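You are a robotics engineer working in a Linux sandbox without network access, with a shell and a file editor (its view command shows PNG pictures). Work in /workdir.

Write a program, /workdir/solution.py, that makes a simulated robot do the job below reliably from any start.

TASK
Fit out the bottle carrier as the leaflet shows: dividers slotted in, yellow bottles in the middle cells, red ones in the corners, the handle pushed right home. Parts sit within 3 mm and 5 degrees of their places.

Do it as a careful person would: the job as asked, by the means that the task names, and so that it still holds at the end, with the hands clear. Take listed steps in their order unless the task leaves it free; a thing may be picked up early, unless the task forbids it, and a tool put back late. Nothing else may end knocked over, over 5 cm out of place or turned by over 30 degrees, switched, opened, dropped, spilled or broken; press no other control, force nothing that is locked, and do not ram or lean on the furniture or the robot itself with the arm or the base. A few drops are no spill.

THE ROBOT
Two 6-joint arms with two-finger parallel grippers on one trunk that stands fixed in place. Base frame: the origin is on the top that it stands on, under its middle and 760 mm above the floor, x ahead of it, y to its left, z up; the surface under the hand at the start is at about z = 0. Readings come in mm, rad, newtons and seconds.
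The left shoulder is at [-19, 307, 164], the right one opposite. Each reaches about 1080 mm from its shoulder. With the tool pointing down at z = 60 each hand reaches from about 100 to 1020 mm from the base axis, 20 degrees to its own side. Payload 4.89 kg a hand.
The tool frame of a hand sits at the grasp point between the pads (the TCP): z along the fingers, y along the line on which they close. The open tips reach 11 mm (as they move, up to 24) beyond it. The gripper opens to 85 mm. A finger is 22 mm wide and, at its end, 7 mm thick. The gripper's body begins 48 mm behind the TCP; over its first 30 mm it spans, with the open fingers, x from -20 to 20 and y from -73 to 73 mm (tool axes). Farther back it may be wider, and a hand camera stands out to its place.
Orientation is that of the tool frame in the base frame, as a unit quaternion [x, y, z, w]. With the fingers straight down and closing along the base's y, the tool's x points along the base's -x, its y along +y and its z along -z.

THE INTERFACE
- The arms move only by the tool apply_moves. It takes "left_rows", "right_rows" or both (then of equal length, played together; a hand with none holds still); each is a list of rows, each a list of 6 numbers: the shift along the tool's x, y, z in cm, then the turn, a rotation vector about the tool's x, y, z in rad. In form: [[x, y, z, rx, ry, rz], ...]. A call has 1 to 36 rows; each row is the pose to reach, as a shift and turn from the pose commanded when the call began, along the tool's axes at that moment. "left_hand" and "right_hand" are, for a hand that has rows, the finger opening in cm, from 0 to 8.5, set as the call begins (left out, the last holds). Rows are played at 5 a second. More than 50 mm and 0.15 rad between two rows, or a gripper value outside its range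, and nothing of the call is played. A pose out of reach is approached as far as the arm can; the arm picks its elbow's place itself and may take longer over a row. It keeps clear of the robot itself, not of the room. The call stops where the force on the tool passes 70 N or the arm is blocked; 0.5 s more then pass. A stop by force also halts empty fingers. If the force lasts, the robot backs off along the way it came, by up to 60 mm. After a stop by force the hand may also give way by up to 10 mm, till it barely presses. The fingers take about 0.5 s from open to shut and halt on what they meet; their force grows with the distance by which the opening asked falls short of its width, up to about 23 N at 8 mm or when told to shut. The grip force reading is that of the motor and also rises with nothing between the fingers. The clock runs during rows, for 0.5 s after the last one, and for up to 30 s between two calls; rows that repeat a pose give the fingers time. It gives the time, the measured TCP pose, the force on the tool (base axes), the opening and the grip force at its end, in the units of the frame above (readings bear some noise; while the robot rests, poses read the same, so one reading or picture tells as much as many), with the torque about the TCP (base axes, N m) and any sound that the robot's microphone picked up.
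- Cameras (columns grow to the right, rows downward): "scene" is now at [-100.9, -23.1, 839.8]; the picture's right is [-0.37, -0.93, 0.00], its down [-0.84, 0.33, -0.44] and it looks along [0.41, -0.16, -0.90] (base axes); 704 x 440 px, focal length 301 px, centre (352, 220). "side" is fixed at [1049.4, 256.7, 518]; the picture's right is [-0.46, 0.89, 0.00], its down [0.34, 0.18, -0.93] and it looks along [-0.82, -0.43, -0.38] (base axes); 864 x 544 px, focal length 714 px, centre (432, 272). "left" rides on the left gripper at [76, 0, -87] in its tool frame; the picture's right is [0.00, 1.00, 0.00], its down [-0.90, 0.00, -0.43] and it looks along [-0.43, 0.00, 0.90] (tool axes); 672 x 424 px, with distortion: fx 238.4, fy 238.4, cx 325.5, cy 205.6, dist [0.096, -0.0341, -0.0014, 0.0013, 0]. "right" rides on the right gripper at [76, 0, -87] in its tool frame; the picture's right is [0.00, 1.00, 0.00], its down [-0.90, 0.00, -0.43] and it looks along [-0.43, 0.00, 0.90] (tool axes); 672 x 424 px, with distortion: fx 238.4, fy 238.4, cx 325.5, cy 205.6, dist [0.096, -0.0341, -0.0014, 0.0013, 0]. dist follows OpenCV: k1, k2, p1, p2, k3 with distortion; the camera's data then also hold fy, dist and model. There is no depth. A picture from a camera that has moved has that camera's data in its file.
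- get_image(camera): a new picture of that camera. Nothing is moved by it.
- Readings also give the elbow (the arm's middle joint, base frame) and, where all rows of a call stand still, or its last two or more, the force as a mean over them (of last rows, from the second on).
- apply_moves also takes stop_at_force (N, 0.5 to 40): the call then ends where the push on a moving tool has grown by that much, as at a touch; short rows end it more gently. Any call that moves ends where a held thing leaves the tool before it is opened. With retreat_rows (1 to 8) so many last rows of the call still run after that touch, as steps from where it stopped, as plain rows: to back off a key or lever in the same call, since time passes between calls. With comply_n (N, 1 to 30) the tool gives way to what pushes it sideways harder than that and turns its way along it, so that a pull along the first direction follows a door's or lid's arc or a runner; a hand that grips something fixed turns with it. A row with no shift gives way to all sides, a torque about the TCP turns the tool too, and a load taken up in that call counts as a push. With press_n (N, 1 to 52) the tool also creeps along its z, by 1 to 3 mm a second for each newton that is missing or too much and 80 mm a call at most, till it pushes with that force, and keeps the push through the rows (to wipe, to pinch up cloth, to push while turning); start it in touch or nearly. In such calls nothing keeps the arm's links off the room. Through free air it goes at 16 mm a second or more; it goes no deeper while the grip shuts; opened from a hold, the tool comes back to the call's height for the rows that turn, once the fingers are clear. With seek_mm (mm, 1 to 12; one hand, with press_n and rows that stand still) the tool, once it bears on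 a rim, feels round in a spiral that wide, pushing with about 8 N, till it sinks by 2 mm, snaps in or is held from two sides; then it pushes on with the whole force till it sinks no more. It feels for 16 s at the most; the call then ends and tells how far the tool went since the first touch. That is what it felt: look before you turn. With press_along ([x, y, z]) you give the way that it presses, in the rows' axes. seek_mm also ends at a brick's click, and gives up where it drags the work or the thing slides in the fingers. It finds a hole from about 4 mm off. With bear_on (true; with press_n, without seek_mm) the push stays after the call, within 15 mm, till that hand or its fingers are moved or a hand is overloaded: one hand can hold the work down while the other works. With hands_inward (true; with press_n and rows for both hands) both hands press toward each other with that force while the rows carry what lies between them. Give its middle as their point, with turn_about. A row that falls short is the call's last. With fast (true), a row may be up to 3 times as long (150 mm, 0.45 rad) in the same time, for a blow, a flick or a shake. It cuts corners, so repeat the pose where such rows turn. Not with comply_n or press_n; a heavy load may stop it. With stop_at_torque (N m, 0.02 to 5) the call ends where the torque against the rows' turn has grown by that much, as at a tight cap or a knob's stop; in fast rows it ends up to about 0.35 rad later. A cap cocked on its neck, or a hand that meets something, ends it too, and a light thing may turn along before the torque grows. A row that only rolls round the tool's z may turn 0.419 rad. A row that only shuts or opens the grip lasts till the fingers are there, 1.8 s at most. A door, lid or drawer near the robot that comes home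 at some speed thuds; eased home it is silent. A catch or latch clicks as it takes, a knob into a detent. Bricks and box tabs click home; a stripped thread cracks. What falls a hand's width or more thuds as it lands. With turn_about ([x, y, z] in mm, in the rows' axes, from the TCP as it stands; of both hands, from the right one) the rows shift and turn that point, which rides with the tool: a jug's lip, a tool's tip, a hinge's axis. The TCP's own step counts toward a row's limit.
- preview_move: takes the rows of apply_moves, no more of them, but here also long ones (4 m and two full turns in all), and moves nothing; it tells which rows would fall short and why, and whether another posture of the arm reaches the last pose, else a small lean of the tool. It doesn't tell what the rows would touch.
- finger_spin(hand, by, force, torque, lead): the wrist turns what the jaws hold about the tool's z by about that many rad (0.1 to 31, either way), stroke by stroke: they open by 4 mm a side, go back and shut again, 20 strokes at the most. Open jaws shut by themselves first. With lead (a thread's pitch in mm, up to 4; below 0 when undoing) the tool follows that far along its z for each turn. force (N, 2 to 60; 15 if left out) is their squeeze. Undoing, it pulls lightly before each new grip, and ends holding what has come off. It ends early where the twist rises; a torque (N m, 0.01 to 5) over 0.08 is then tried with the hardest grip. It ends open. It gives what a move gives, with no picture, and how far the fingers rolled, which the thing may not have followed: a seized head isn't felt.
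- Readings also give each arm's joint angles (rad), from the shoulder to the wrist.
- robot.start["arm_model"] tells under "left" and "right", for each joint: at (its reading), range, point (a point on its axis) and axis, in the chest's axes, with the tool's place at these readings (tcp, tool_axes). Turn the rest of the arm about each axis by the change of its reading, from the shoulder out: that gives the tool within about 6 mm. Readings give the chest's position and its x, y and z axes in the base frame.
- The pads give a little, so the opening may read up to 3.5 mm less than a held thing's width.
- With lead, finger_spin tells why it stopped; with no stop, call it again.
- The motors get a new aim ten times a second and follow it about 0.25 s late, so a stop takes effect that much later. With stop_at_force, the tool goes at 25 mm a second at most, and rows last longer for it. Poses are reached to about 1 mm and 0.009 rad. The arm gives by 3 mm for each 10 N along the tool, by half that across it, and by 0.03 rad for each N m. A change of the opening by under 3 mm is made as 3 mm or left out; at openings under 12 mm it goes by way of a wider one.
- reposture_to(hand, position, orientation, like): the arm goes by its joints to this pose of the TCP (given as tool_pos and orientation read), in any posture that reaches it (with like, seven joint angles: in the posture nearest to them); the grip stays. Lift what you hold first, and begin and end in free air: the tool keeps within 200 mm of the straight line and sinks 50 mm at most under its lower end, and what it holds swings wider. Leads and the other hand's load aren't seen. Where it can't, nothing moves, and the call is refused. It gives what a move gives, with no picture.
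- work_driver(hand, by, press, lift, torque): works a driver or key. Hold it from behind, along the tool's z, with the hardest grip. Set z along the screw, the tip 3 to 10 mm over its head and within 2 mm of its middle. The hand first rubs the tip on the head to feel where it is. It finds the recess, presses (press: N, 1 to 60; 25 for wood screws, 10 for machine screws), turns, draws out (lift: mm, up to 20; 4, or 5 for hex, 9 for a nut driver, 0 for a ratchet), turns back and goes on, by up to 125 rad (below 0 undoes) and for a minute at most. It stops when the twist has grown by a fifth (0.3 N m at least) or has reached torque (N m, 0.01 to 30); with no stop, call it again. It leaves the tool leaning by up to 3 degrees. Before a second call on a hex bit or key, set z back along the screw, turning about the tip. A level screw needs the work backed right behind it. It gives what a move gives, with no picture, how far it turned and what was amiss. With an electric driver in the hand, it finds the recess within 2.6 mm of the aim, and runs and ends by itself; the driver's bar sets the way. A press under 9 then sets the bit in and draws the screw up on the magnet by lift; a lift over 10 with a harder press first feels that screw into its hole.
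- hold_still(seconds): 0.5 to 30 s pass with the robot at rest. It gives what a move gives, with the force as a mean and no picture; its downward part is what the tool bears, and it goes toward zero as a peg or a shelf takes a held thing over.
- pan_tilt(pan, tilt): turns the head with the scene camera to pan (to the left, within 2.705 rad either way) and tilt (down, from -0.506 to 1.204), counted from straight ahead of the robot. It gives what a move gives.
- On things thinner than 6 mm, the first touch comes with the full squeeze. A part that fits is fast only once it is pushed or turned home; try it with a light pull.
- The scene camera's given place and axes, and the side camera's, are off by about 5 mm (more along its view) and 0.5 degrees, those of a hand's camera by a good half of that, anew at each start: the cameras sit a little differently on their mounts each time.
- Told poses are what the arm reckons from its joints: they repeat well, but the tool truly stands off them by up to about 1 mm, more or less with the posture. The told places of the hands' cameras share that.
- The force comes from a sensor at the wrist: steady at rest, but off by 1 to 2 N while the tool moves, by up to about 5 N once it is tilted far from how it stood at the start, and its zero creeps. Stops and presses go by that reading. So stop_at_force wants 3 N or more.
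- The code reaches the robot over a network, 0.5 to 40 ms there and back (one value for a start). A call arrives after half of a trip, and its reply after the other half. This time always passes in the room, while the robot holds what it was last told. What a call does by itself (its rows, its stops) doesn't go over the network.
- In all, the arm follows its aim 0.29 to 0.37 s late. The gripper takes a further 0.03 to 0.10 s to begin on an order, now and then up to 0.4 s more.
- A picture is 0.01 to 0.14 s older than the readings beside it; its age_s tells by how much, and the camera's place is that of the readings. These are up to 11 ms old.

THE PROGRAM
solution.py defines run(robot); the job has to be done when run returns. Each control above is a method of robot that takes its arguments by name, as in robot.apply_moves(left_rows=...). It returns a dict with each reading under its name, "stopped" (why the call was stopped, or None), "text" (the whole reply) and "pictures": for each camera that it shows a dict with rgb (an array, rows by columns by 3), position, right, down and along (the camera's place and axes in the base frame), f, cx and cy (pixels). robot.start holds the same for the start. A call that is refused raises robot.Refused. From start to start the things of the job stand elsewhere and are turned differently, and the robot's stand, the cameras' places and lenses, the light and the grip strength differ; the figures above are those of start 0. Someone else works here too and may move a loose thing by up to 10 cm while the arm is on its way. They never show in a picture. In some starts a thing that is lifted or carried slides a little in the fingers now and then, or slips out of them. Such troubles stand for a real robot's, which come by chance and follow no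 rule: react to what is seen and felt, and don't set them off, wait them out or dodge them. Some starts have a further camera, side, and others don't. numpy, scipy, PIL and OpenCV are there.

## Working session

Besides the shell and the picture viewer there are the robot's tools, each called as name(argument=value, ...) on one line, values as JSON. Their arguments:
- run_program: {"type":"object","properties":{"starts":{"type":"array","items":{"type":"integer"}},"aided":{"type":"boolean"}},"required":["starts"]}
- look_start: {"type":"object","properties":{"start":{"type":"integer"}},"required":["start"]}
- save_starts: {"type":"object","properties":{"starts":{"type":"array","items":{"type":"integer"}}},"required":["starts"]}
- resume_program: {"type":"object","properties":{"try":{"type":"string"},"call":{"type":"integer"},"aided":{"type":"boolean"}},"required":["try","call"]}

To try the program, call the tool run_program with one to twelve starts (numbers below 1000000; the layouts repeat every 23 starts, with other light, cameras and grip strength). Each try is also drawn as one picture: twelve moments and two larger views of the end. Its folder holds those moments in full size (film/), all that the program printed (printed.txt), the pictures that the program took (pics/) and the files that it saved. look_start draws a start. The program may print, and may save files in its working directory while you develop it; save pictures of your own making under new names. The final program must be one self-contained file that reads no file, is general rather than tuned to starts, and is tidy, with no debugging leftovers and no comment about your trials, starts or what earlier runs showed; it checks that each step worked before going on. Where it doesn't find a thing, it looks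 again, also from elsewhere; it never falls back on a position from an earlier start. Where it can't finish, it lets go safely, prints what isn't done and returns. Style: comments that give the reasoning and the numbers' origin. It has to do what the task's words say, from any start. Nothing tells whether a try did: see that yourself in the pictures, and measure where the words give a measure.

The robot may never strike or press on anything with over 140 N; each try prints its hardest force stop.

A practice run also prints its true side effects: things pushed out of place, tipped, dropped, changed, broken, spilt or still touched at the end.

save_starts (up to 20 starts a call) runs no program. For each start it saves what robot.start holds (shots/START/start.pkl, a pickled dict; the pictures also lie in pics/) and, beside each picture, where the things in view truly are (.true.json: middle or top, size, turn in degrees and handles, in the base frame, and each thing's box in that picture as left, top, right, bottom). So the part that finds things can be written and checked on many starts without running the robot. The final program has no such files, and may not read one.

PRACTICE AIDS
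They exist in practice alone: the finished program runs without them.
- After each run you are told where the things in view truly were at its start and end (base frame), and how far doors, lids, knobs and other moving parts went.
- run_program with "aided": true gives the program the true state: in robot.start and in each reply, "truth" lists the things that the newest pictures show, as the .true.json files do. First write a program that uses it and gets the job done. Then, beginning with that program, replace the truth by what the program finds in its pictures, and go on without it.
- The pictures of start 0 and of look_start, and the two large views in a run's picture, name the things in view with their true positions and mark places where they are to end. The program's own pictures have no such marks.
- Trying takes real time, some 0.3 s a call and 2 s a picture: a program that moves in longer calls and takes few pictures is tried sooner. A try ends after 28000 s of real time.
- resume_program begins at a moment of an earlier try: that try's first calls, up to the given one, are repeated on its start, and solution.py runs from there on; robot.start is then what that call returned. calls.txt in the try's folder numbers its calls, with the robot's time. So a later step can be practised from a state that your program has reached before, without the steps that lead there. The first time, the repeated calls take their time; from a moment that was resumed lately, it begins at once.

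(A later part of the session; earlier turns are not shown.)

```bash
cd /workdir; cat src/g_scene.py src/h_ways.py
```

```text
# ------------------------------------------------------------------ knowing where everything is

STOCK = {("long", None): 1, ("short", None): 2, ("bottle", "yellow"): 2, ("bottle", "red"): 4, ("handle", None): 1}
# The patterns to look for, and the heights at which their origins may rest: on a board, or on the table beside it.
RESTS = [("bottle", BOARD_TOP), ("handle", CRADLE), ("long", BOARD_TOP), ("short", BOARD_TOP),
         ("bottle", 0.0), ("long", 0.0), ("short", 0.0),
         *(("fallen " + kind, base + half) for base in (0, BOARD_TOP)
           for kind, half in (("bottle", BOTTLE_RADIUS), ("handle", ROD_RADIUS), ("long", SHEET / 2), ("short", SHEET / 2)))]
# The share of its outline that has to lie on edges for a thing to count as seen. It is about 0.75 where the thing is,
# and 0.25 to 0.4 by chance.
PROOF = {"carrier": 0.45, "long": 0.5, "short": 0.5, "handle": 0.45, "bottle": 0.46}


class Mishap(Exception):
    """A step went wrong, and has to be begun again."""


def in_view(fit):
    """Whether enough of a thing's outline is in the picture to judge it by: 100 mm of a part's, 400 mm of the carrier's."""
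    return fit.count >= (100 if fit.thing.kind == "carrier" else 25)


def seen(fit):
    return in_view(fit) and fit.support >= PROOF[fit.thing.kind]


def plain(fit):
    """Shifted along its length, a thing still lays much of its outline on edges; so only a wide pass is beyond doubt."""
    return in_view(fit) and fit.support >= PROOF[fit.thing.kind] + 0.12


def verify(views, thing, others):
    """Fit a thing to all views. The cameras disagree by a few mm, so each view has its own say on whether it is there."""
    fit = refit(views, thing, others, 8)
    if len(views) > 1:
        singles = [refit([view], Thing(thing.kind, fit.pose), others, 4, search=False) for view in views]
        fit.support = np.average([some.support for some in singles], weights=[some.count + 1e-6 for some in singles])
    return fit


class Scene:
    """The cameras, and what they have shown so far."""

    def __init__(self, body):
        self.body, self.things = body, body.things
        self.things.append(Thing("fixtures", np.eye(4)))
        self.mounts = {camera: np.eye(4) for camera in (*HANDS, "scene")}   # corrections of the cameras' told places
        self.carrier = None
        self.seats = {}         # the parts that are in the carrier, with their poses in its frame

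    def look(self, camera):
        picture = self.body.robot.get_image(camera=camera)["pictures"][camera]
        for hand, load in self.body.load.items():
            if load:
                load[0].pose = self.body.tool(hand) @ inverse(load[1])
        balls = np.vstack([self.body.balls(hand) for hand in HANDS])
        housing = np.linalg.norm(balls[:, :3] - picture["position"], axis=1) < balls[:, 3] + 30
        return View(picture, self.mounts[camera], balls[~housing])

    def look_from(self, hand, poses):
        """Pictures from those of the tool poses that the hand can get to."""
        return [self.look(hand) for T in poses if not self.body.travel(hand, T)]

    def loose(self):
        held = [load[0] for load in self.body.load.values() if load]
        return [thing for thing in self.things if (thing.kind, thing.colour) in STOCK and thing not in self.seats and thing not in held]

    def besides(self, part):
        return [thing for thing in self.things if thing is not part]

    def missing(self, kind, colour):
        return STOCK[kind, colour] - sum((thing.kind, thing.colour) == (kind, colour) for thing in self.things)

    def move_carrier(self, where):
        # Its x points to the robot's right, the end at which the leaflet shows the handle going in.
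        self.carrier.pose = where @ turn(Z, 180 * (where[1, 0] > 0))
        for part, seat in self.seats.items():
            part.pose = self.carrier.pose @ seat

    def discover(self, views, name, base, others, accept=lambda thing: True):
        """The best fit of a pattern in the views that does not overlap one of the others, or None."""
        best, most = None, 0
        pattern = PATTERNS[name]
        hopefuls = ((score, thing) for score, thing in candidates(views, pattern, base, others) if accept(thing) and not overlaps(thing, others))
        for score, thing in islice(hopefuls, 5):
            fit = verify(views, thing, others)
            if seen(fit) and score * fit.support > most and not overlaps(Thing(thing.kind, fit.pose), others):
                best, most = fit, score * fit.support
                if plain(fit):
                    break
        return best

    def gather(self, views):
        """Add the parts that are still missing, as far as the views show them; first those that are beyond doubt."""
        for sure, (name, base) in product((plain, seen), RESTS):
            kind = PATTERNS[name].kind
            while any(self.missing(*sort) > 0 for sort in STOCK if sort[0] == kind):
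                fit = self.discover(views, name, base, self.things, lambda thing: self.missing(thing.kind, thing.colour) > 0)
                if not fit or not sure(fit):
                    break
                self.things.append(Thing(kind, fit.pose, fit.thing.colour))

    def look_down(self):
        """The head's picture of the table, with both arms out of its way."""
        for hand in HANDS:      # straight up first, as it may not yet be known what stands round them
            if self.body.aim[hand][2, 3] < 415:
                self.body.go(hand, raised(self.body.aim[hand], 420))
        for hand in sorted(("right", "left"), key=self.body.usual, reverse=True):     # a change of posture needs most room
            self.body.park(hand)
        self.body.now = self.body.robot.pan_tilt(pan=0.0, tilt=1.15)
        return self.look("scene")

    def lookouts(self, hand, wide):
        """Tool poses from which a hand's camera looks straight down (a lean of 25) on its own side of the carrier."""
        y = self.carrier.pose[1, 3] if self.carrier else 0
        spots = [(480, 0), (480, 200), (300, 330), (480, 400)] if wide else [(380, 180), (360, 300)]
        return [hand_down((x, y + SIDE[hand] * out, 340), 0, 25) for x, out in spots]

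    def find_carrier(self, views):
        fit = self.discover(views, "carrier", 0.0, self.things[:1])
        if fit and not self.carrier:
            self.carrier = Thing("carrier", fit.pose)
            self.things.append(self.carrier)
        if fit:
            self.move_carrier(fit.pose)
        return bool(fit)

    def calibrate(self, hand):
        """Turning the hand over the carrier tells the camera's true mount from the carrier's true place."""
        views = []
        for yaws in ((0, 90, -90), (45, -45)):
            views += self.look_from(hand, [hand_down(self.carrier.pose[:3, 3] + 290 * Z, SIDE[hand] * yaw, 10) for yaw in yaws])
            result = calibrate(views, self.carrier, self.things)
            if result:
                self.mounts[hand] = result[0]
                self.move_carrier(result[1])
                for view in views:
                    view.pose = view.told @ result[0]
                return views
            self.find_carrier(views[-1:])
        raise Stuck(f"the {hand} camera did not show the carrier clearly")

    def survey(self, first=False):
        """Find the carrier and all loose parts afresh: with the head, then with the hands, from more places if need be."""
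        head = self.look_down()
        if not self.carrier or not seen(refit([head], self.carrier, self.things, 15)):
            if not self.find_carrier([head]) and not self.find_carrier(self.look_from("left", self.lookouts("left", True))):
                raise Stuck("the carrier was not found")
        views = []
        for hand in ("right", "left"):
            views += self.calibrate(hand) if first else []
            views += self.look_from(hand, self.lookouts(hand, False))
        # The head's camera is about 10 mm off at the table; the carrier, which the hands have measured, sets it right.
        fit = refit([head], self.carrier, self.things, 15)
        if seen(fit):
            head.pose = self.carrier.pose @ inverse(fit.pose) @ head.pose
            self.mounts["scene"] = inverse(head.told) @ head.pose
        upended = [thing for thing in self.loose() if on_end(thing)]    # only the hands stand a divider so
        for hand in (None, "left", "right"):
            views += self.look_from(hand, self.lookouts(hand, True)) if hand else [head]
            for thing in self.loose():
                self.things.remove(thing)
            self.things += [thing for thing in upended if seen(verify(views, thing, self.things))]
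            self.gather(views)
            if not any(self.missing(*sort) for sort in STOCK):
                break

    def follow(self, view, thing, sure=plain):
        """Check a resting thing against a picture, and search for it unless that leaves one sure. Tells if it was seen."""
        fit = likelier(refit([view], thing, self.things, 1.5, search=False), refit([view], thing, self.things, 8), 0.06)
        if in_view(fit) and not sure(fit):
            others = [other for other in self.things if other is not thing and not (thing is self.carrier and other in self.seats)]
            rests = [("carrier", 0.0)] if thing is self.carrier else [rest for rest in RESTS if PATTERNS[rest[0]].kind == thing.kind]

            def near(new):      # someone may move a thing by 100 mm
                return new.colour == thing.colour and np.linalg.norm(middle(new) - middle(thing)) < 150

            for name, base in rests:
                fit = likelier(fit, self.discover([view], name, base, others, near), 0.12 if seen(fit) else 0.04)
        if seen(fit) and thing is self.carrier:
            self.move_carrier(fit.pose)
        elif seen(fit):
            thing.pose = fit.pose
        return seen(fit)

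    def review(self, hand, part):
        """Look at a part that is about to be taken, and at what stands round it. Tells if the part is there.

        A divider on its end merges with the wall on which it leans, so that is left for the fingers to tell."""
        view = self.look(hand)
        for thing in [self.carrier, *self.loose()]:
            if thing is not part and not on_end(thing) and np.linalg.norm((middle(thing) - middle(part))[:2]) < 200:
                self.follow(view, thing, sure=seen)
        return on_end(part) or self.follow(view, part)
# ------------------------------------------------------------------ how each part is held and where it goes

CLEAR = END_TOP + 18            # whatever is this high passes over the carrier, the tallest of the things
HOME = END_OUTER - ROD_LENGTH   # where the handle's tip is when its knob meets the end board
# With its tip here the handle's middle of mass, 135 mm back, is in the outer half of the first hole. If it tips
# at all, its tip goes up, away from the bottles' caps.
BALANCED = -31.0
LEVEL = inverse(ON_SIDE)
TIGHT, AMPLE = 2.0, 12.0        # the least clearance accepted, and one beyond which more is no better


def threaded(u):
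    """The handle in the line of the two holes, with its tip at u."""
    return shift(u, 0, HOLE_HEIGHT) @ ON_SIDE


# The leaflet's steps, with each part's place in the carrier's frame. Parts come in from its +y side, so far cells go first.
STEPS = [("long", None, shift(0, 0, FLOOR)),
         *(("short", None, shift(u, 0, FLOOR) @ turn(Z, 90)) for u in (CELL / 2, -CELL / 2)),
         *(("bottle", "yellow", shift(0, v, FLOOR)) for v in (-CELL / 2, CELL / 2)),
         *(("bottle", "red", shift(u, v, FLOOR)) for u in (CELL, -CELL) for v in (-CELL / 2, CELL / 2)),
         ("handle", None, threaded(HOME))]


def across_side(z, lean, back):
    """Grips on a lying turned part at z along its axis, with the TCP short of the axis by back, and the camera on either side."""
    return [LEVEL @ hand_down((z, 0, 0), 0, lean) @ turn(Z, flip) @ shift(0, 0, -back) for flip in (0, 180)]


def across_face(z, width, depth):
    """Grips on either face of a lying divider, on a width centred at z. One corner of each finger tip dips in by depth."""
    return [shift(0, 0, z) @ turn(X, side) @ hand_down((0, 0, SHEET / 2 - depth), 0, lean) @ shift(11, 0, -tip_reach(width))
            for lean in (45, 37, 30) for side in (90, -90)]


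def on_face(kind, opening):
    """Tool poses with both finger tips on the middle of a lying divider's face."""
    faces = [shift(0, 0, SHEET_SIZE[kind][1] / 2) @ turn(X, side) for side in (90, -90)]
    return [face @ hand_down((0, 0, SHEET / 2 + tip_reach(opening)), yaw) for yaw in range(0, 360, 45) for face in faces]


def by_corner(kind):
    """Grips on a divider's top corner; first those with the camera uppermost while it stands on its other end."""
    length, height = SHEET_SIZE[kind]
    return [hand_down((length / 2 - 8, 0, height - 8), 0, lean) @ turn(Z, flip) for flip in (180, 0) for lean in (45, 57, 68)]


# grips: poses of the tool in the part's frame, the best first. spins: turns about its z after which the part is the same.
# The fingers' opening on the way to it, what they read while they hold it (the pads give), and their opening to leave it.
# feel: how far beyond the grip the fingers creep on until they touch, where its depth is too fine for a camera.
Hold = namedtuple("Hold", "grips spins opening width release feel", defaults=[0])
HOLDS = {
    # A divider is held by its top, about 30 mm deep so that a slide does not lose it, and leaning so that the camera
    # sees both of its ends. The short one is held off its middle, where the finger tips would meet the long one.
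    "long": Hold([hand_down((x, 0, 64), 0, lean) for x, lean in ((0, 12), (0, 15), (10, 5))], (0, 180), 35, 6, 16),
    "short": Hold([hand_down((x, 0, z), 0, lean) for x, z, lean in ((32, 86, 25), (35, 84, 30))], (0, 180), 35, 6, 16),
    "bottle": Hold([hand_down((0, 0, 163), 0, lean) for lean in (0, 10, -10, 20, -20, 30)], range(-180, 180, 15), 52, 27, 46),
    # By its body, near its middle of mass, and leaning towards the cap: once it is upright the hand still points down a little.
    "fallen bottle": Hold([grip for z, lean in ((45, 30), (60, 30), (60, 38), (75, 25)) for grip in across_side(z, lean, 8)],
                          (0, 12, -12, 22, -22), 68, 54, 80),
    # A fallen divider is taken by its edges, set on its end, and from there by its faces onto its foot. The short one
    # is wider than the jaws open, but a finger's corner fits 3.5 mm deep into its slot.
    "fallen long": Hold(across_face(37.5, 75, 4.5), (0, 180), 85, 75, 81, feel=4),
    "fallen short": Hold(across_face(65, 54, 3.5), (0, 180), 60, 54, 60, feel=4),
    **{"upended " + kind: Hold(by_corner(kind), (0, 180), 35, 6, 30) for kind in SHEET_SIZE},
    **{"pressed " + kind: Hold(on_face(kind, 45), (0,), 45, None, 45, feel=4) for kind in SHEET_SIZE},
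    # Far enough back that the fingers are still outside the carrier when the handle is balanced in the first hole.
    "handle": Hold([grip for lean in (10, 0, -10, 18) for back in (13, 17) for grip in across_side(160, lean, back)],
                   (0, 8, -8, 16, -16, 26, -26), 36, 15.5, 40),
    # Far enough from the tip that the fingers are clear of the second end board when the handle is home.
    "threaded handle": Hold([grip for lean, back in ((0, 12), (10, 12), (-10, 12), (0, 17)) for grip in across_side(48, lean, back)],
                            (0, 15, -15), 32, 15.5, 32),
}


def ways_in(kind, seat, height=0):
    """Ways into a seat, as the part's poses in the carrier's frame. The last but one is just inside the opening.

    They begin 20 mm beside the carrier, on the side away from the robot, and at least at this height."""
    if kind == "handle":
        # First alongside the carrier, since from before the hole the hand's camera sees neither hole nor carrier.
        before = threaded(END_OUTER + 15)
        approach = [raised(T, max(height, HOLE_HEIGHT)) for T in (shift(0, 120) @ threaded(-60), shift(0, 50) @ before, before)]
        ways = [distinct([*approach, before, threaded(END_INNER - 10), threaded(BALANCED)])]
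    elif kind == "threaded handle":
        ways = [[*map(threaded, (-END_INNER + 15, -END_INNER - 10, HOME))]]
    else:
        # The long divider has only 0.5 mm to spare at each end, so it passes between the tall ends turned a little.
        # A corner bottle keeps 4 mm further from them till it is over its cell.
        asides = {"long": [turn(Z, 20), turn(Z, -20)], "short": [np.eye(4), turn(Z, 12), turn(Z, -12)],
                  "bottle": [shift(-4 * np.sign(seat[0, 3]))]}[kind]
        low, inside = (113, 65) if kind == "bottle" else (93, 70)   # low is 13 mm over the short dividers, or 11 over the walls
        ways = []
        for aside in asides:
            above = raised(seat @ aside, max(height, low))
            beside = shift(0, HALF_OUTER + 20 - (place_balls(above, PART_BALLS[kind]) @ (0, 1, 0, -1)).min())
            ways.append(distinct([beside @ above, above, raised(above, low), raised(seat, low), raised(seat, inside), seat]))
    return [[T @ turn(Z, spin) for T in way] for way in ways for spin in HOLDS[kind].spins]


def open_ways(kind, seat, frame, others):
    """The ways into a seat that the part itself has room to begin: low ones, or else those over what stands before it."""
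    for height in (0, CLEAR):
        ways = [way for way in ways_in(kind, seat, height)
                if clearance(np.vstack([place_balls(frame @ T, PART_BALLS[kind]) for T in straight(*way[:2], 9)]), others) > TIGHT]
        if ways:
            break
    return ways


def lifted(kind, T, above=CLIP_TOP + 26, least=30):
    """A part's pose straight over T, by at least so much, at which all of it is above a height.

    The usual height clears the clips even if the part slides 25 mm down in the fingers."""
    return shift(0, 0, max(above - lowest(place_balls(T, PART_BALLS[kind])), least)) @ T


def ways_down(kind, spots, others):
    """Ways to stand a part on any of these spots that is free, in the base frame."""
    ends = [pose(spot) @ turn(Z, spin) for spot in spots for spin in range(0, 360, 20)]
    return [[lifted(kind, end), end] for end in ends if clearance(place_balls(end, PART_BALLS[kind]), others) > 15]


def ways_onto_end(kind, carrier, tilt=8):
    """Ways to stand a divider on its end. Left free it would topple from a tilt of 2 degrees, so it leans on the carrier."""
    length, height = SHEET_SIZE[kind]
    leaning = shift(0, HALF_OUTER + 1 + WALL_TOP * np.tan(np.radians(tilt))) @ turn(X, tilt) @ shift(0, SHEET / 2)
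    ends = [raised(carrier, 0) @ shift(u) @ leaning @ turn(Z, spin) @ shift(height / 2, 0, length / 2) @ turn(Y, -90)
            for u in (-70, -45, 45, 70) for spin in (0, 180)]
    return [[lifted(kind, end), end] for end in ends]


def over(T, least=0):
    """The tool's pose straight above T, and at least so much, at which the finger tips clear everything."""
    return raised(T, max(T[2, 3] + least, CLEAR + 30))


def poised(T, distance=55):
    """The tool's pose so far up from a grip, square to the line on which the fingers close.

    Coming from there, even a rolled hand keeps the part midway between its fingers."""
    return pose(distance * unit(Z - T[2, 1] * T[:3, 1])) @ T


def descent(T):
    """The way down to a grip."""
    return [over(poised(T), 15), poised(T), T]


Plan = namedtuple("Plan", "hand hold way")      # hold: the tool's pose in the part's frame


def merit(body, hand, path, opening, part):
    """The room along a path of tool poses; below TIGHT it won't do.

    Some is taken off for a hand that is rolled sideways, and for an elbow within 39 degrees of straight: a part that
    slides in the fingers may call for 40 mm more reach."""
    arm = body.arms[hand]
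    if not arm.reaches(path, spare=1) or any(close(path[-1], T, (12, 8)) for T in body.shunned):
        return -np.inf
    stretch = max(0.78, *(np.cos(arm.joints(T)[2]) for T in path)) - 0.78
    poses = [T for A, B in zip(path, path[1:]) for T in straight(A, B, int(gap(A, B)[0] / 30) + 2)]
    ground = np.clip(lowest(place_balls(part.pose, PART_BALLS[part.kind])), 0, BOARD_TOP)    # the table or a board
    room = body.room(hand, poses[::-1], opening, but=[part], ground=ground, need=TIGHT)
    return min(room, AMPLE) - 6 * abs(path[-1][2, 1]) - 50 * stretch if room >= TIGHT else -np.inf


def choose(body, hands, part, hold, frame, ways, carried=True):
    """The roomiest plan to take a part and bring it along one of the ways (given in frame), with its score."""
    best, most = None, -np.inf
    for second, hand in enumerate(hands):
        arm = body.arms[hand]
        for rank, grip in enumerate(hold.grips):
            handicap = 2 * second + 0.4 * rank      # in mm of room, for a hand and a grip that are not the first choice
            if most >= AMPLE - 1.5 - handicap:
                break
            takes = [turn(Z, spin) @ grip for spin in hold.spins]
            takes = [(merit(body, hand, descent(part.pose @ take), hold.opening, part), take) for take in takes]
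            takes = [(room, take, arm.joints(part.pose @ take)[5]) for room, take in takes if room > -np.inf]
            puts = [(merit(body, hand, [frame @ T @ grip for T in way], hold.release + 4, part), way) for way in ways if takes]
            puts = [(room, way, arm.joints(frame @ way[0] @ grip)[5]) for room, way in puts if room > -np.inf]
            # Each radian that the wrist has to roll counts as a little less room, and more so with a load.
            pairs = [(min(room, later) - handicap - 0.2 * abs(roll) - 0.5 * abs(roll - then), take, way)
                     for room, take, roll in takes for later, way, then in puts]
            for score, take, way in sorted(pairs, key=lambda pair: -pair[0])[:6]:
                ends = lifted(part.kind, part.pose) @ take, frame @ way[0] @ grip
                if score > most and (not carried or body.route(hand, *ends, hold.width, (part, take), body.parked[OTHER[hand]])):
                    # The way is made to fit the part's own frame, whichever spin it is taken at.
                    best, most = Plan(hand, take, [T @ grip @ inverse(take) for T in way]), score
    return most, best
```

```bash
cd /workdir; cat src/i_job.py; cat dev/build.py dev/tail.py
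```

```text
# ------------------------------------------------------------------ the job

ATTEMPTS = 12
GENTLE, FIRM = 8.0, 20.0        # N; the force sensor is off by up to 5 N while the arm moves
# How far a part may lie otherwise in the fingers, along and about the tool's axes: if it has not slid, if it has,
# and if it has slid far. The flat pads fix three of the six.
SLIDES = [(2, 0.8, 3, 0.5, 3, 0.4), (6, 0.8, 10, 0.5, 8, 0.4), (15, 0.8, 28, 0.5, 22, 0.4)]
# The same for a bottle, about its cap. Hanging from that it slides only along its axis, and it tilts only at a touch.
# Till then the grip tells its tilt better than a picture, which may be 2 degrees off.
HANGS = [(1.5, 1.5, 4, 0, 0, 0), (1.5, 1.5, 25, 0, 0, 0), (1.5, 1.5, 25, 0, 9, 0)]
# The width of a part's opening beyond its own, which is the stride of a search for it, and how far off (mm, degrees)
# the part may be measured though it is where it should be. Along their axes turned parts are measured badly.
STRIDE = {"long": 1.0, "short": 1.0, "bottle": 2.0, "handle": 4.0}
LEEWAY = {"long": (2.5, 2), "short": (2.5, 2), "bottle": (8, 4), "handle": (6, 4)}
# The tries at one leg of a way: strides aside along the part's x and y, and the force at which it stops. A divider
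# whose corner lands on a wall turns in the fingers from about 6 N on.
TRIES = [(0, 0, 6), (-1, 0, 6), (1, 0, 6), (0, 1, 7), (0, -1, 7), (-2, 0, 7), (2, 0, 7), (0, 0, 12)]


def name(kind, colour):
    return f"{kind} divider" if kind in SHEET_SIZE else f"{colour} {kind}" if colour else kind


class Job:
    def __init__(self, robot):
        self.body = Body(robot)
        self.scene = Scene(self.body)
        self.origin = None      # where the part in hand was taken from
        self.hold = None        # how it is held
        self.touched = False    # and whether it has met anything since
        self.spots = []         # where bottles have stood: known to be flat

    # ---------------------------------------------------------- taking a part

    def hands_for(self, part):
        """The hand on the part's side of the carrier comes first."""
        return HANDS if middle(part)[1] > self.scene.carrier.pose[1, 3] else HANDS[::-1]

    def reach(self, part, plan, hold):
        """Come down on a part in two stages with a look before each, as it may have been moved."""
        body, hand = self.body, plan.hand

        def give_up(reason):
            body.shunned.append(goal)       # another grip gives another view and another way
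            raise Mishap(reason)

        goal = part.pose @ plan.hold
        if body.travel(hand, descent(goal)[0], hold.opening):
            give_up("the hand did not get over it")
        for stage in (poised, partial(poised, distance=hold.feel)):
            if not self.scene.review(hand, part):
                give_up("it is not where it was")
            expected, goal = goal, part.pose @ plan.hold
            if max(gap(expected, goal)) > 15:
                raise Mishap("it has been moved")
            if body.room(hand, [poised(goal, distance) for distance in (0, 25, 55, 90)], hold.opening, but=[part], ground=-5) < 0:
                give_up("something is in the hand's way")
            if body.go(hand, raised(poised(goal), body.aim[hand][2, 3]), stage(goal), touch=GENTLE) and not hold.feel:
                give_up("the fingers met something on their way down")
        if hold.feel:
            body.go(hand, poised(goal, -hold.feel), step=3, touch=5)
            part.pose = body.tool(hand) @ inverse(plan.hold)

    def take(self, part, plan, hold):
        self.reach(part, plan, hold)
        self.shut(part, plan, hold)
        if self.move(plan.hand, lifted(part.kind, self.origin), step=12):
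            raise Mishap("it caught on something while it was lifted")

    def shut(self, part, plan, hold):
        self.body.grip(plan.hand, 0)
        if abs(self.body.width(plan.hand) - hold.width) > 3.5:
            raise Mishap("the fingers did not close on it")
        # The pads centre the part and set it square, wherever the pictures had it. In their plane it is held as it stood.
        off = inverse(part.pose @ plan.hold) @ self.body.tool(plan.hand)
        grip = plan.hold @ pose(off[:3, 3] * (1, 0, 1), rotation(rotation_vector(off) * Y))
        self.body.load[plan.hand], self.origin, self.hold, self.touched = (part, grip), part.pose, hold, False

    # ---------------------------------------------------------- carrying it

    def check_held(self, hand, trouble):
        if trouble == "lost" or self.body.width(hand) < 2.5:
            self.body.load[hand][0].pose, self.body.load[hand] = self.origin, None
            raise Mishap("it slipped from the fingers")
        self.touched |= trouble == "touched"
        return trouble

    def move(self, hand, *poses, **how):
        """Bring the part in hand through these poses. Returns as Body.play does."""
        return self.check_held(hand, self.body.go(hand, *(T @ self.body.load[hand][1] for T in poses), **how))

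    def carry(self, hand, where):
        """A bottle that is dropped stays upright up to 360 mm/s, a divider only up to 50, and the handle rolls on.
        So these two go at the 25 mm/s of a guarded move."""
        part, grip = self.body.load[hand]
        if self.check_held(hand, self.body.travel(hand, where @ grip, touch=None if part.kind == "bottle" else FIRM)):
            raise Mishap("it could not be carried over")

    def held_pose(self, hand):
        return self.body.tool(hand) @ inverse(self.body.load[hand][1])

    def measure_load(self, hand, view):
        """Find how the part lies in the fingers now. Tells whether it was seen."""
        part, tool = self.body.load[hand][0], self.body.tool(hand)
        fit = partial(Fit, [view], part, self.scene.things)
        if self.hold is HOLDS["bottle"]:
            y, z = tool[:3, 1], part.pose[:3, 2]
            cap = pose(place(part.pose, (0, 0, (CAP_FOOT + BOTTLE_HEIGHT) / 2)), np.array([cross(y, z), y, z]).T)
            best = likelier(fit(HANGS[0], cap), fit(HANGS[1], cap), 0.06)
            best = likelier(best, fit(HANGS[2], cap), 0.05) if self.touched else best
            found = in_view(best)       # its edges are faint from above, but the fingers' width vouches for it
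        else:
            pads = tool @ shift(0, 0, 8)
            best = likelier(fit(SLIDES[0], pads, search=False), fit(SLIDES[1], pads), 0.05)
            best = best if plain(best) else likelier(best, fit(SLIDES[2], pads), 0.08)
            found = seen(best)
        if found:
            part.pose = best.pose
            self.body.load[hand] = (part, inverse(best.pose) @ tool)
        return found

    def sight(self, hand):
        """Measure the part in hand and the carrier in one picture, so that the camera's own error cancels.

        Tells of each whether it was seen."""
        view = self.scene.look(hand)
        return self.measure_load(hand, view), self.scene.follow(view, self.scene.carrier)

    def passable(self, hand, way):
        """Whether the hand, as it holds the part now, has the reach and the room for a way."""
        body, (part, grip) = self.body, self.body.load[hand]
        path = [self.scene.carrier.pose @ T @ grip for T in way]
        return body.arms[hand].reaches(path, spare=0.8) and body.room(hand, path, body.width(hand), but=[part]) >= 0

    def arrive(self, hand, way):
        """Bring the part to where its way begins, following the carrier if it has been moved.

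        Returns the way, spun about the part's axis if that or a slide in the fingers has made it necessary."""
        carrier = self.scene.carrier
        for _ in range(4):
            expected = carrier.pose
            self.carry(hand, expected @ way[0])
            found = self.sight(hand)
            if not all(found):
                self.move(hand, shift(0, 0, 100) @ expected @ way[0])
                found = np.logical_or(found, self.sight(hand))
            for spin in sorted(self.hold.spins, key=abs):
                spun = [T @ turn(Z, spin) for T in way]
                if self.passable(hand, spun):
                    break
            else:
                raise Mishap("its way has become too tight")
            way = spun
            if all(found) and not spin and max(gap(expected, carrier.pose)) < 6:
                return way
        raise Mishap("the carrier is not where it was" if found[0] else "it cannot be seen in the fingers")

    def leg(self, hand, start, goal, home):
        """One leg of a way, checked by sight. If the part is stopped short, it is drawn back and tried a little aside.

        A leg that brings the part home is firmer, and creeps on past its goal until it meets the stop.
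        Returns the step aside with which it got through."""
        part, carrier = self.body.load[hand][0], self.scene.carrier
        stations, first = straight(start, goal, 41), carrier.pose
        past = pose((LEEWAY[part.kind][0] + 2) * unit((goal - start)[:3, 3])) @ goal
        for attempt, (x, y, force) in enumerate(TRIES):
            frame, aside = carrier.pose, shift(STRIDE[part.kind] * x, STRIDE[part.kind] * y)
            if attempt:
                self.move(hand, frame @ start @ aside, touch=FIRM, twist=4)
            stopped = self.move(hand, frame @ start @ aside, frame @ goal @ aside, touch=force * (1 + home), twist=4)
            if home:
                stopped = stopped or self.move(hand, frame @ past @ aside, step=2, touch=GENTLE)
                # A stop at the right depth tells more than a picture, in which little of a sunken part shows.
                if stopped and close(self.held_pose(hand), frame @ goal @ aside, LEEWAY[part.kind]):
                    return aside
            if stopped == "short":
                raise Mishap("its way has become too tight")
            # A touch may have pushed the carrier. From before the handle's hole only the head sees enough of it.
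            if not self.sight(hand)[1] and stopped and not self.scene.follow(self.scene.look("scene"), carrier):
                raise Mishap("the carrier is not where it was")
            if max(gap(first, carrier.pose)) > 18:
                raise Mishap("the carrier has been moved")
            if close(part.pose, carrier.pose @ goal @ aside, LEEWAY[part.kind]):
                return aside
            reached = min(stations, key=lambda T: sum(gap(carrier.pose @ T, part.pose)))
            start = next(T for T in stations if sum(gap(T, reached)) < 14)
        raise Mishap("it did not go into its opening")

    def advance(self, hand, way, home):
        """Along a way in the carrier's frame; if that fails, out again along it."""
        for k in range(1, len(way)):
            frame = self.scene.carrier.pose
            try:
                aside = self.leg(hand, way[k - 1], way[k], home and k == len(way) - 1)
                way = [T @ aside for T in way]
            except Mishap:
                if self.body.load[hand]:
                    self.move(hand, *(frame @ T for T in way[k - 1::-1]), touch=FIRM, twist=4)
                raise

    # ---------------------------------------------------------- letting go of it

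    def release(self, hand):
        part = self.body.load[hand][0]
        part.pose, self.body.load[hand] = self.held_pose(hand), None
        self.body.grip(hand, self.hold.release)

    def rise(self, hand):
        self.body.go(hand, over(self.body.aim[hand], 30), step=25)

    def set_down(self, hand, where):
        """Lower the part in hand onto a free spot, and let go of it once it rests on something."""
        part = self.body.load[hand][0]
        self.carry(hand, lifted(part.kind, where))
        for height in (25, -8):
            self.measure_load(hand, self.scene.look(hand))
            if self.move(hand, raised(where, self.held_pose(hand)[2, 3]), shift(0, 0, height) @ where, touch=GENTLE):
                break
        self.release(hand)
        part.pose = where
        # Off the part the way the fingers came onto it, then back along them: a leaning hand must not brush it as it rises.
        off = pose(10 * (where @ inverse(self.origin))[:3, 2]) @ self.body.aim[hand]
        self.body.go(hand, off, off @ shift(0, 0, -50), step=20)
        self.rise(hand)

    def let_go(self):
        """Put back whatever is in a hand, or else down where the hand is, and lift both hands clear."""
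        for hand in HANDS:
            for back in (True, False):
                try:
                    if self.body.load[hand]:
                        here = self.held_pose(hand)
                        self.move(hand, lifted(self.body.load[hand][0].kind, here, CLEAR, 0), step=20)
                        self.set_down(hand, self.origin if back else raised(here, self.origin[2, 3]))
                except Mishap as mishap:
                    print(f"While putting a part back: {mishap}.")
            if self.body.tool(hand)[2, 3] < CLEAR + 25 and not self.body.load[hand]:
                self.body.grip(hand, min(self.body.width(hand) + 15, 85))
                self.rise(hand)

    # ---------------------------------------------------------- the steps

    def no_room(self, purpose):
        """With no other grip left, those that have failed before get another chance."""
        self.body.shunned.clear()
        return Mishap(f"there is no room to {purpose}")

    def turn_over(self, part, hold, ways):
        """Take a part and set it down at the end of one of the ways. Tells whether there was room to do so."""
        _, plan = choose(self.body, self.hands_for(part), part, hold, np.eye(4), ways)
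        if plan:
            self.take(part, plan, hold)
            self.set_down(plan.hand, plan.way[-1])
        return bool(plan)

    def drag(self, part, spot):
        """Slide a lying divider to a spot under two finger tips, which hold it better than the table does.

        It is turned a little, too, so that a further attempt has other grips to choose from."""
        hold, across = HOLDS["pressed " + part.kind], pose(spot) @ turn(Z, 20) @ pose(middle(part) * (-1, -1, 0))
        _, plan = choose(self.body, self.hands_for(part), part, hold, np.eye(4), [[part.pose, across @ part.pose]], carried=False)
        if plan:
            self.reach(part, plan, hold)
            pressed = shift(0, 0, -1.5) @ self.body.tool(plan.hand)     # about 5 N, by the arm's give
            self.body.go(plan.hand, pressed, across @ pressed, step=8)
            part.pose = across @ part.pose
            self.rise(plan.hand)
        return bool(plan)

    def stand_up(self, part):
        """Put a fallen part back on its foot: before the carrier, or a bottle also where another one stood."""
        spots = list(place(raised(self.scene.carrier.pose, 0), [(0, 165, 0), (60, 165, 0), (-60, 165, 0)]))
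        if part.kind == "bottle":
            return self.turn_over(part, HOLDS["fallen bottle"], ways_down("bottle", self.spots + spots, self.scene.besides(part)))
        upended = HOLDS["upended " + part.kind]
        ways = [way for way in ways_onto_end(part.kind, self.scene.carrier.pose)
                if any(merit(self.body, hand, descent(way[-1] @ grip), upended.opening, part) > 4
                       for hand in HANDS for grip in upended.grips)]
        upend = partial(self.turn_over, part, HOLDS["fallen " + part.kind], ways)
        roomiest = min(spots, key=lambda spot: abs(spot[1] + 50))    # there a leaning hand is between leaflet and tableware
        if not (on_end(part) or upend() or (self.drag(part, roomiest) and upend())):
            return False
        return self.turn_over(part, upended, ways_down(part.kind, spots, self.scene.besides(part)))

    def pick(self, kind, colour, seat):
        """The handiest loose part of its sort, and a plan to bring it to its seat."""
        carrier = self.scene.carrier
        parts = [part for part in self.scene.loose() if (part.kind, part.colour) == (kind, colour)]
        if not parts:
            raise Mishap("it was not found")
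        if kind != "handle" and not any(map(upright, parts)) and not self.stand_up(parts[0]):
            raise self.no_room("stand it up")
        most, best = -np.inf, None
        for part in sorted(parts, key=lambda part: -middle(part)[0]):     # the front row first, which frees the way for the rest
            if most < AMPLE - 6 and (kind == "handle" or upright(part)):
                ways = open_ways(kind, seat, carrier.pose, self.scene.besides(part))
                score, plan = choose(self.body, self.hands_for(part), part, HOLDS[kind], carrier.pose, ways)
                if score > most:
                    most, best = score, (part, plan)
        if not best:
            raise self.no_room("take it and bring it to its place")
        return best

    def put_in(self, kind, colour, seat):
        """Bring a part into its seat, or the handle half way. Returns the hand that did it."""
        part, plan = self.pick(kind, colour, seat)
        self.take(part, plan, HOLDS[kind])
        if kind == "bottle":
            self.spots.append(self.origin[:3, 3])
        self.advance(plan.hand, self.arrive(plan.hand, plan.way), home=kind != "handle")
        self.release(plan.hand)
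        self.rise(plan.hand)
        self.body.things.remove(part)
        return plan.hand

    def press(self, nearer, spot, force):
        """Press on a spot with shut fingers. Tells how far above it they came to rest, or None if there is no room."""
        body = self.body
        pads = [spot @ hand_down((0, 0, tip_reach(0)), yaw) for yaw in range(0, 360, 30)]
        for hand in (nearer, OTHER[nearer]):
            free = [T for T in pads if body.room(hand, [shift(0, 0, z) @ T for z in (10, 60, 140)], 0) > 5]
            pad = min(free, key=lambda T: abs(body.arms[hand].joints(T)[5] - body.joints(hand)[5]), default=None)
            if free and not body.travel(hand, over(pad), 0):
                body.go(hand, shift(0, 0, -6) @ pad, touch=force)
                height = body.tool(hand)[2, 3] - pad[2, 3]
                self.rise(hand)
                return height
        return None

    def press_down(self, hand, kind, seat):
        """Feel for a divider's top in its middle. One that is wedged too high is pressed at both ends, which frees it."""
        length, height = SHEET_SIZE[kind]
        for share, force in ((0, 12), (0.35, 25), (-0.35, 25), (0, 30)):
            # The carrier stands on the table, whose height the arm knows better than any camera.
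            high = self.press(hand, raised(self.scene.carrier.pose, 0) @ seat @ shift(share * length, 0, height), force)
            if share == 0 and high is not None and high < 2:
                return high > -3
        raise Mishap("it is stuck above its place")

    def overlooks(self):
        """Tool poses high over the carrier: across it, and along it with the camera over the place of the handle's knob."""
        where = self.scene.carrier.pose
        return [hand_down(place(where, (u, 0, 300)), heading(where[:3, 0]) + yaw, 10) for u, yaw in ((15, 90), (50, 180))]

    def push_home(self, hand):
        """Take the half-threaded handle again inside the carrier, and push it through the second hole up to its knob.

        Tells whether it was found in the first hole."""
        body, scene, hold = self.body, self.scene, HOLDS["threaded handle"]
        views = scene.look_from(hand, self.overlooks())
        if not views or not scene.follow(views[0], scene.carrier):
            raise Mishap("the carrier is not where it was")
        # It may have tipped in the hole, whose play allows 10 degrees, and after a mishap it may be anywhere along it.
        hole = scene.carrier.pose @ shift((END_INNER + END_OUTER) / 2, 0, HOLE_HEIGHT)
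        fits = [Fit(views, Thing("handle", scene.carrier.pose @ threaded(u)), scene.things, (20, 1, 1, 0, 11, 11), hole)
                for u in (BALANCED + 40, BALANCED, BALANCED - 40, HOME + 10)]
        # Its wood shows little against the carrier's, but the knob's green leaves no doubt.
        fits = [fit for fit in fits if any(shows_colour(view, fit.thing, fit.pose) for view in views)]
        if not fits:
            return False
        fit = max(fits, key=lambda fit: fit.support)
        part, tip = Thing("handle", fit.pose), place(inverse(scene.carrier.pose), fit.pose[:3, 3])[0]
        _, plan = choose(body, [hand], part, hold, scene.carrier.pose, ways_in("threaded handle", None), carried=False)
        if not plan:
            raise self.no_room("take it again")
        goal = part.pose @ plan.hold
        if body.travel(hand, poised(goal, 70), hold.opening) or body.go(hand, goal, touch=GENTLE):
            body.shunned.append(goal)
            raise Mishap("the fingers met something on their way down")
        self.shut(part, plan, hold)
        level = shift(max(tip, HOME + 2) - plan.way[0][0, 3]) @ plan.way[0]
        try:
            self.advance(hand, [level, *(T for T in plan.way if T[0, 3] < level[0, 3])], home=True)
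        finally:
            if body.load[hand]:
                self.release(hand)
                self.rise(hand)
        return True

    def shows(self, hand, part):
        """Whether a part is seen in its seat: from where the hand is, or else from over the carrier."""
        scene, seat = self.scene, inverse(self.scene.carrier.pose) @ part.pose
        for T in (None, *self.overlooks()):
            if T is None or not self.body.travel(hand, T):
                view = scene.look(hand)
                scene.follow(view, scene.carrier)
                part.pose = scene.carrier.pose @ seat
                fit = Fit([view], part, scene.things, (5, 5, 5, 0, 0, 0), pose(middle(part)))
                # The task allows 3 mm. A bottle's cell keeps it within that, but it is measured about 1.5 mm worse.
                near = np.linalg.norm((fit.pose - part.pose)[:2, 3]) < (4.5 if part.kind == "bottle" else 3)
                if near and seen(fit) and shows_colour(view, part, fit.pose):
                    return True
        return False

    def settle(self, hand, kind, colour, seat):
        """Finish a part that is in or on its seat, and check it. Tells whether it is in its place now."""
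        part = Thing(kind, self.scene.carrier.pose @ seat, colour)
        if kind in SHEET_SIZE:
            there = self.press_down(hand, kind, seat)
        else:
            there = (kind == "bottle" or self.push_home(hand)) and self.shows(hand, part)
        if there:
            self.scene.things.append(part)
            self.scene.seats[part] = seat
        return there

    def step(self, steps):
        """Do the first of these steps. Returns the index of the one that got done."""
        kind, colour, seat = steps[0]
        for attempt in range(ATTEMPTS):
            try:
                # A part that is gone after a mishap may have dropped into its seat, or into another one for its sort.
                for index, step in enumerate(steps):
                    if attempt and step[:2] == (kind, colour) and self.scene.missing(kind, colour) and self.settle("left", *step):
                        return index
                if self.settle(self.put_in(kind, colour, seat), kind, colour, seat):
                    return 0
                raise Mishap("it is not in its place")
            except (Mishap, self.body.robot.Refused) as mishap:
                print(f"The {name(kind, colour)}: {mishap}. Looking again.")
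            self.let_go()
            self.scene.survey()
        raise Stuck(f"the {name(kind, colour)} could not be put in")


def run(robot):
    job = Job(robot)
    left = list(STEPS)
    try:
        job.scene.survey(first=True)
        while left:
            left.pop(job.step(left))
        for hand in HANDS:
            job.body.park(hand)
    except (Stuck, robot.Refused) as trouble:
        print(f"Stopped: {trouble}.")
        job.let_go()
    print("Not done: " + ", ".join(name(*step[:2]) for step in left) + "." if left else "The carrier is fitted out.")
import glob,sys
s='\n\n'.join(open(f).read().rstrip('\n')+'\n' for f in sorted(glob.glob('/workdir/src/[a-z]_*.py')))
for extra in sys.argv[1:]: s+='\n\n'+open(f'/workdir/dev/{extra}.py').read()
open('/workdir/solution.py','w').write(s); compile(s,'solution.py','exec'); print(len(s.split('\n')),'lines')
# ---- development logging only
import pickle as _pk, sys as _sys, time as _tm, traceback as _tb
_L=open('log.txt','w'); _S={'n':0,'truth':None}
def _log(*a): print(*a,file=_L,flush=True)
def _r(v,n=1): return np.round(np.asarray(v,float),n).tolist()
def _stack():
    f=_sys._getframe(2); out=[]
    while f and f.f_code.co_name!='run':
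        n=f.f_code.co_name
        if n not in('play','follow','go','move','<listcomp>','_look','step','put_in','wrapped','look_from') or (n=='follow' and 'view' in f.f_locals): out.append(n)
        f=f.f_back
    return '<'.join(out[:3])
class _Logged:
    def __init__(s,robot): s.r=robot; s.start=robot.start; s.Refused=robot.Refused
    def __getattr__(s,k): return getattr(s.r,k)
    def apply_moves(s,**a):
        n=s.r.apply_moves(**a); h='left' if 'left_rows' in a else 'right'
        extra=[l for l in n['text'].split('\n') if not l.startswith(('left_','right_','chest','head','t:','left joints','right joints','truth'))]
        ex=' '.join(extra).replace('the force on the tool changed by as much as was asked; the commanded pose now lies on the row\'s line, as far along as the tool got','TOUCH')
        _log(f"  {h[0]} t{n['t']} n{len(a[h+'_rows'])} f{a.get('stop_at_force','')} p{n[h+'_tool_pos']} F{n[h+'_force']} M{n[h+'_torque']} w{n[h+'_width']} {_stack()}",ex[:200])
        return n
    def reposture_to(s,**a):
        try: n=s.r.reposture_to(**a)
        except s.Refused as e: _log('REPOSTURE refused',e); raise
        h=a['hand']; _log('REPOSTURE',h,n['t'],n[h+'_tool_pos'],n[h+'_joint angles'],_r(a['like'],2),n['stopped']); return n
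    def get_image(s,camera):
        r=s.r.get_image(camera=camera); _S['pic']=dict(r['pictures'][camera]); _S['truth']=r.get('truth'); return r
_NAMES={'long':'long divider','short':'short divider','handle':'carrier handle','carrier':'bottle carrier'}
def _err(th):
    ts=[t for t in _S['truth'] or [] if t['name']==(_NAMES.get(th.kind) or f'small {th.colour} bottle')]
    if not ts: return ''
    t=min(ts,key=lambda t:np.linalg.norm(middle(th)-t['centre']))
    out=f"ERR{_r(middle(th)-t['centre'])} tilt {t['tilt']}/{angle_between(th.pose[:3,2],Z):.1f}"
    if th.kind in('carrier','long','short'): out+=f" dyaw {(heading(th.pose[:3,0])-t['yaw']+90)%180-90:.1f}"
    return out
_look0=Scene.look
def _look(self,camera):
    v=_look0(self,camera); p=_S['pic']; _S['n']+=1; b=self.body; tag=_stack(); al=self.things+[l[0] for l in b.load.values() if l and l[0] not in self.things]
    p.update(truth=_S['truth'],camera=camera,mount=self.mounts[camera],now={k:x for k,x in b.now.items() if k not in('pictures','truth','arm_model')},
             things=[(t.kind,t.pose,t.colour,t in self.seats) for t in al],load={h:(al.index(l[0]),l[1]) for h,l in b.load.items() if l})
    nm=f"{_S['n']:03d}_{tag.split('<')[0]}"; _pk.dump(p,open(nm+'.pkl','wb')); _log('PIC',nm,camera,tag,'cpu %.0f'%_tm.process_time()); return v
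Scene.look=_look
_fit0=Fit.__init__
def _fit(self,views,thing,*a,**k):
    _fit0(self,views,thing,*a,**k); tag=_stack()
    if 'discover' not in tag and 'calibrate' not in tag and 'verify' not in tag:
        _log(f"      fit {thing.kind} s{self.support:.2f} n{self.count} {_r(self.numbers)} sd{_r(getattr(self,'spread',0),2)} {_err(Thing(thing.kind,self.pose,thing.colour))} {tag.split('<')[0]}")
Fit.__init__=_fit
def _wrap(owner,nm,after):
    f=getattr(owner,nm) if owner else globals()[nm]
    def wrapped(*a,**k):
        r=f(*a,**k); after(r,*a,**k); return r
    setattr(owner,nm,wrapped) if owner else globals().__setitem__(nm,wrapped)
def _after_survey(r,self,**k):
    for t in self.things[1:]: _log('   KNOWN',t.kind,t.colour,_r(middle(t)),'seated' if t in self.seats else '')
_wrap(Scene,'survey',_after_survey)
_wrap(Scene,'discover',lambda r,self,views,nm,*a,**k:_log('      discover',nm,len(views),r and (round(r.support,2),r.count,_r(middle(Thing(r.thing.kind,r.pose))))))
_wrap(None,'choose',lambda r,body,hands,part,*a,**k:_log('CHOSE',part.kind,_r(middle(part),0),round(r[0],1),r[1] and (r[1].hand,_r(r[1].hold[:3,3],0),'lean',_r(angle_between((part.pose@r[1].hold)[:3,2],-Z),0)),'cpu %.0f'%_tm.process_time()))
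_wrap(Job,'settle',lambda r,self,*a:_log('SETTLED',r))
_wrap(Job,'press',lambda r,self,*a:_log('PRESSED',r))
_step0=Job.step
def _step(self,steps):
    a=steps[0]; _log('=== STEP',a[:2],_r(a[2][:3,3])); return _step0(self,steps)
Job.step=_step
_print=print
def print(*a,**k):
    _print(*a,**k)
    if 'file' not in k: _log('>>>',*a)
_run=run
def run(robot):
    try: _run(_Logged(robot))
    except Exception: print(_tb.format_exc())
```

```bash
cd /workdir; grep -n -i "leant\|brush\|touch.*itself" runs/04[0-4]_*/log.txt | cut -c1-330; echo; grep -n "leant" -B14 -A10 runs/044_start122/log.txt | cut -c1-260; cat runs/044_start122/printed.txt
```

```text
runs/044_start122/log.txt:582:  r t616.1 n8 f6 p[230.2, -398.0, 216.4] F[5.3, -3.4, 0.7] M[0.24, 0.09, -0.34] w15.6 leg<advance<_step the right upper arm leant on something, up to 5 N
runs/044_start122/log.txt:588:  r t619.0 n7 f6 p[228.4, -362.5, 215.9] F[1.3, -1.8, 0.3] M[0.28, 0.14, -0.08] w15.6 leg<advance<_step the right upper arm leant on something, up to 4 N

568-  r t574.6 n4 f p[163.7, 110.2, 48.1] F[0.0, -0.9, 0.7] M[0.11, 0.03, 0.01] w15.6 grip<shut<take 
569-  r t576.6 n7 f p[163.5, 109.9, 94.2] F[0.5, -1.0, -0.4] M[0.13, 0.08, -0.02] w15.6 take<_step 
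570-  r t603.0 n30 f20.0 p[346.6, -216.7, 214.9] F[0.6, -1.3, 0.1] M[0.18, 0.08, -0.04] w15.6 travel<carry<arrive 
571-PIC 074_sight right sight<arrive<_step cpu 44
572-      fit handle s0.74 n125 [-0.9, 0.3, 0.2, -0.0, 2.3, 0.2] sd[0.08, 0.07, 0.58, 0.17, 0.4, 0.06] ERR[-0.2, -0.4, 1.1] tilt 87/87.5 measure_load
573-      fit handle s0.76 n129 [-1.0, 0.3, 0.8, -0.0, 2.9, 0.2] sd[0.08, 0.07, 0.66, 0.17, 0.42, 0.06] ERR[-0.4, -0.4, 0.2] tilt 87/86.9 measure_load
574-      fit carrier s0.78 n250 [-1.1, 0.3, 0.7, 0.3] sd[0.14, 0.25, 0.24, 0.09] ERR[-0.3, 0.3, -0.0] tilt 0/0.0 dyaw 0.3 fit
575-      fit carrier s0.79 n252 [-1.2, 0.3, 0.7, 0.3] sd[0.16, 0.29, 0.25, 0.1] ERR[-0.3, 0.4, -0.1] tilt 0/0.0 dyaw 0.3 fit
576-  r t612.4 n11 f6 p[279.2, -397.2, 214.9] F[1.2, -1.1, 0.1] M[0.14, 0.17, -0.05] w15.6 leg<advance<_step 
577-PIC 075_sight right sight<leg<advance cpu 44
578-      fit handle s0.70 n131 [-0.0, -0.1, 0.3, 0.0, 0.8, 0.1] sd[0.08, 0.07, 0.57, 0.17, 0.39, 0.06] ERR[0.1, -0.3, -0.1] tilt 89/89.1 measure_load
579-      fit handle s0.68 n132 [-0.0, -0.1, 0.9, 0.0, 1.2, 0.1] sd[0.09, 0.07, 0.71, 0.17, 0.46, 0.06] ERR[0.0, -0.3, -0.9] tilt 89/88.7 measure_load
580-      fit carrier s0.52 n89 [-0.0, 0.4, -0.1, -0.1] sd[0.45, 0.27, 0.45, 0.21] ERR[0.2, 0.3, -0.2] tilt 0/0.0 dyaw 0.3 fit
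581-      fit carrier s0.58 n77 [-1.6, -2.1, -0.2, 0.9] sd[1.13, 0.37, 0.47, 0.28] ERR[-2.3, 1.8, -0.3] tilt 0/0.0 dyaw 1.3 fit
582:  r t616.1 n8 f6 p[230.2, -398.0, 216.4] F[5.3, -3.4, 0.7] M[0.24, 0.09, -0.34] w15.6 leg<advance<_step the right upper arm leant on something, up to 5 N
583-PIC 076_sight right sight<leg<advance cpu 44
584-      fit handle s0.67 n129 [0.5, 0.3, 0.4, -0.0, 0.0, 0.2] sd[0.08, 0.08, 0.58, 0.17, 0.38, 0.06] ERR[-0.5, -1.1, -0.3] tilt 90/90.1 measure_load
585-      fit handle s0.67 n129 [0.5, 0.3, 0.6, -0.0, 0.1, 0.2] sd[0.08, 0.08, 0.72, 0.17, 0.44, 0.06] ERR[-0.5, -1.1, -0.6] tilt 90/90.0 measure_load
586-      fit carrier s0.54 n24 [0.1, 0.0, -0.0, -0.3] sd[0.46, 0.47, 0.47, 0.38] ERR[-0.2, 0.1, -0.1] tilt 0/0.0 dyaw 0.0 fit
587-      fit carrier s0.51 n24 [0.9, 0.0, 0.0, -0.4] sd[1.29, 1.8, 0.48, 1.0] ERR[-0.3, -0.7, -0.0] tilt 0/0.0 dyaw -0.0 fit
588:  r t619.0 n7 f6 p[228.4, -362.5, 215.9] F[1.3, -1.8, 0.3] M[0.28, 0.14, -0.08] w15.6 leg<advance<_step the right upper arm leant on something, up to 4 N
589-PIC 077_sight right sight<leg<advance cpu 44
590-      fit handle s0.61 n131 [-0.2, -0.1, 0.2, 0.0, 0.0, -0.1] sd[0.09, 0.07, 0.58, 0.17, 0.38, 0.06] ERR[-0.7, -0.4, -1.0] tilt 91/90.1 measure_load
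591-      fit handle s0.64 n131 [-0.2, -0.1, 0.4, 0.0, 0.1, -0.1] sd[0.09, 0.07, 0.72, 0.17, 0.44, 0.06] ERR[-0.7, -0.4, -1.2] tilt 91/90.0 measure_load
592-      fit carrier s0.75 n50 [0.3, 0.1, -0.3, -0.0] sd[0.4, 0.45, 0.42, 0.29] ERR[-0.2, 0.0, -0.3] tilt 0/0.0 dyaw 0.3 fit
593-      fit carrier s0.73 n51 [0.7, 0.1, -0.1, 0.0] sd[0.74, 1.3, 0.44, 0.76] ERR[-0.2, -0.4, -0.2] tilt 0/0.0 dyaw 0.3 fit
594-  r t625.4 n9 f6 p[227.8, -245.4, 217.1] F[0.6, -1.3, 0.5] M[0.21, 0.1, -0.05] w15.6 leg<advance<_step 
595-PIC 078_sight right sight<leg<advance cpu 44
596-      fit handle s0.72 n112 [0.1, -0.0, 0.1, -0.0, -0.3, -0.0] sd[0.08, 0.08, 0.6, 0.17, 0.38, 0.06] ERR[-0.3, -0.4, -0.6] tilt 91/90.5 measure_load
597-      fit handle s0.75 n112 [0.2, -0.0, 0.1, -0.0, -0.3, -0.0] sd[0.09, 0.08, 0.75, 0.17, 0.46, 0.06] ERR[-0.3, -0.5, -0.6] tilt 91/90.5 measure_load
598-      fit carrier s0.67 n234 [0.2, 0.0, -0.2, -0.2] sd[0.23, 0.21, 0.23, 0.13] ERR[-0.2, 0.1, -0.3] tilt 0/0.0 dyaw 0.1 fit
The carrier is fitted out.
```

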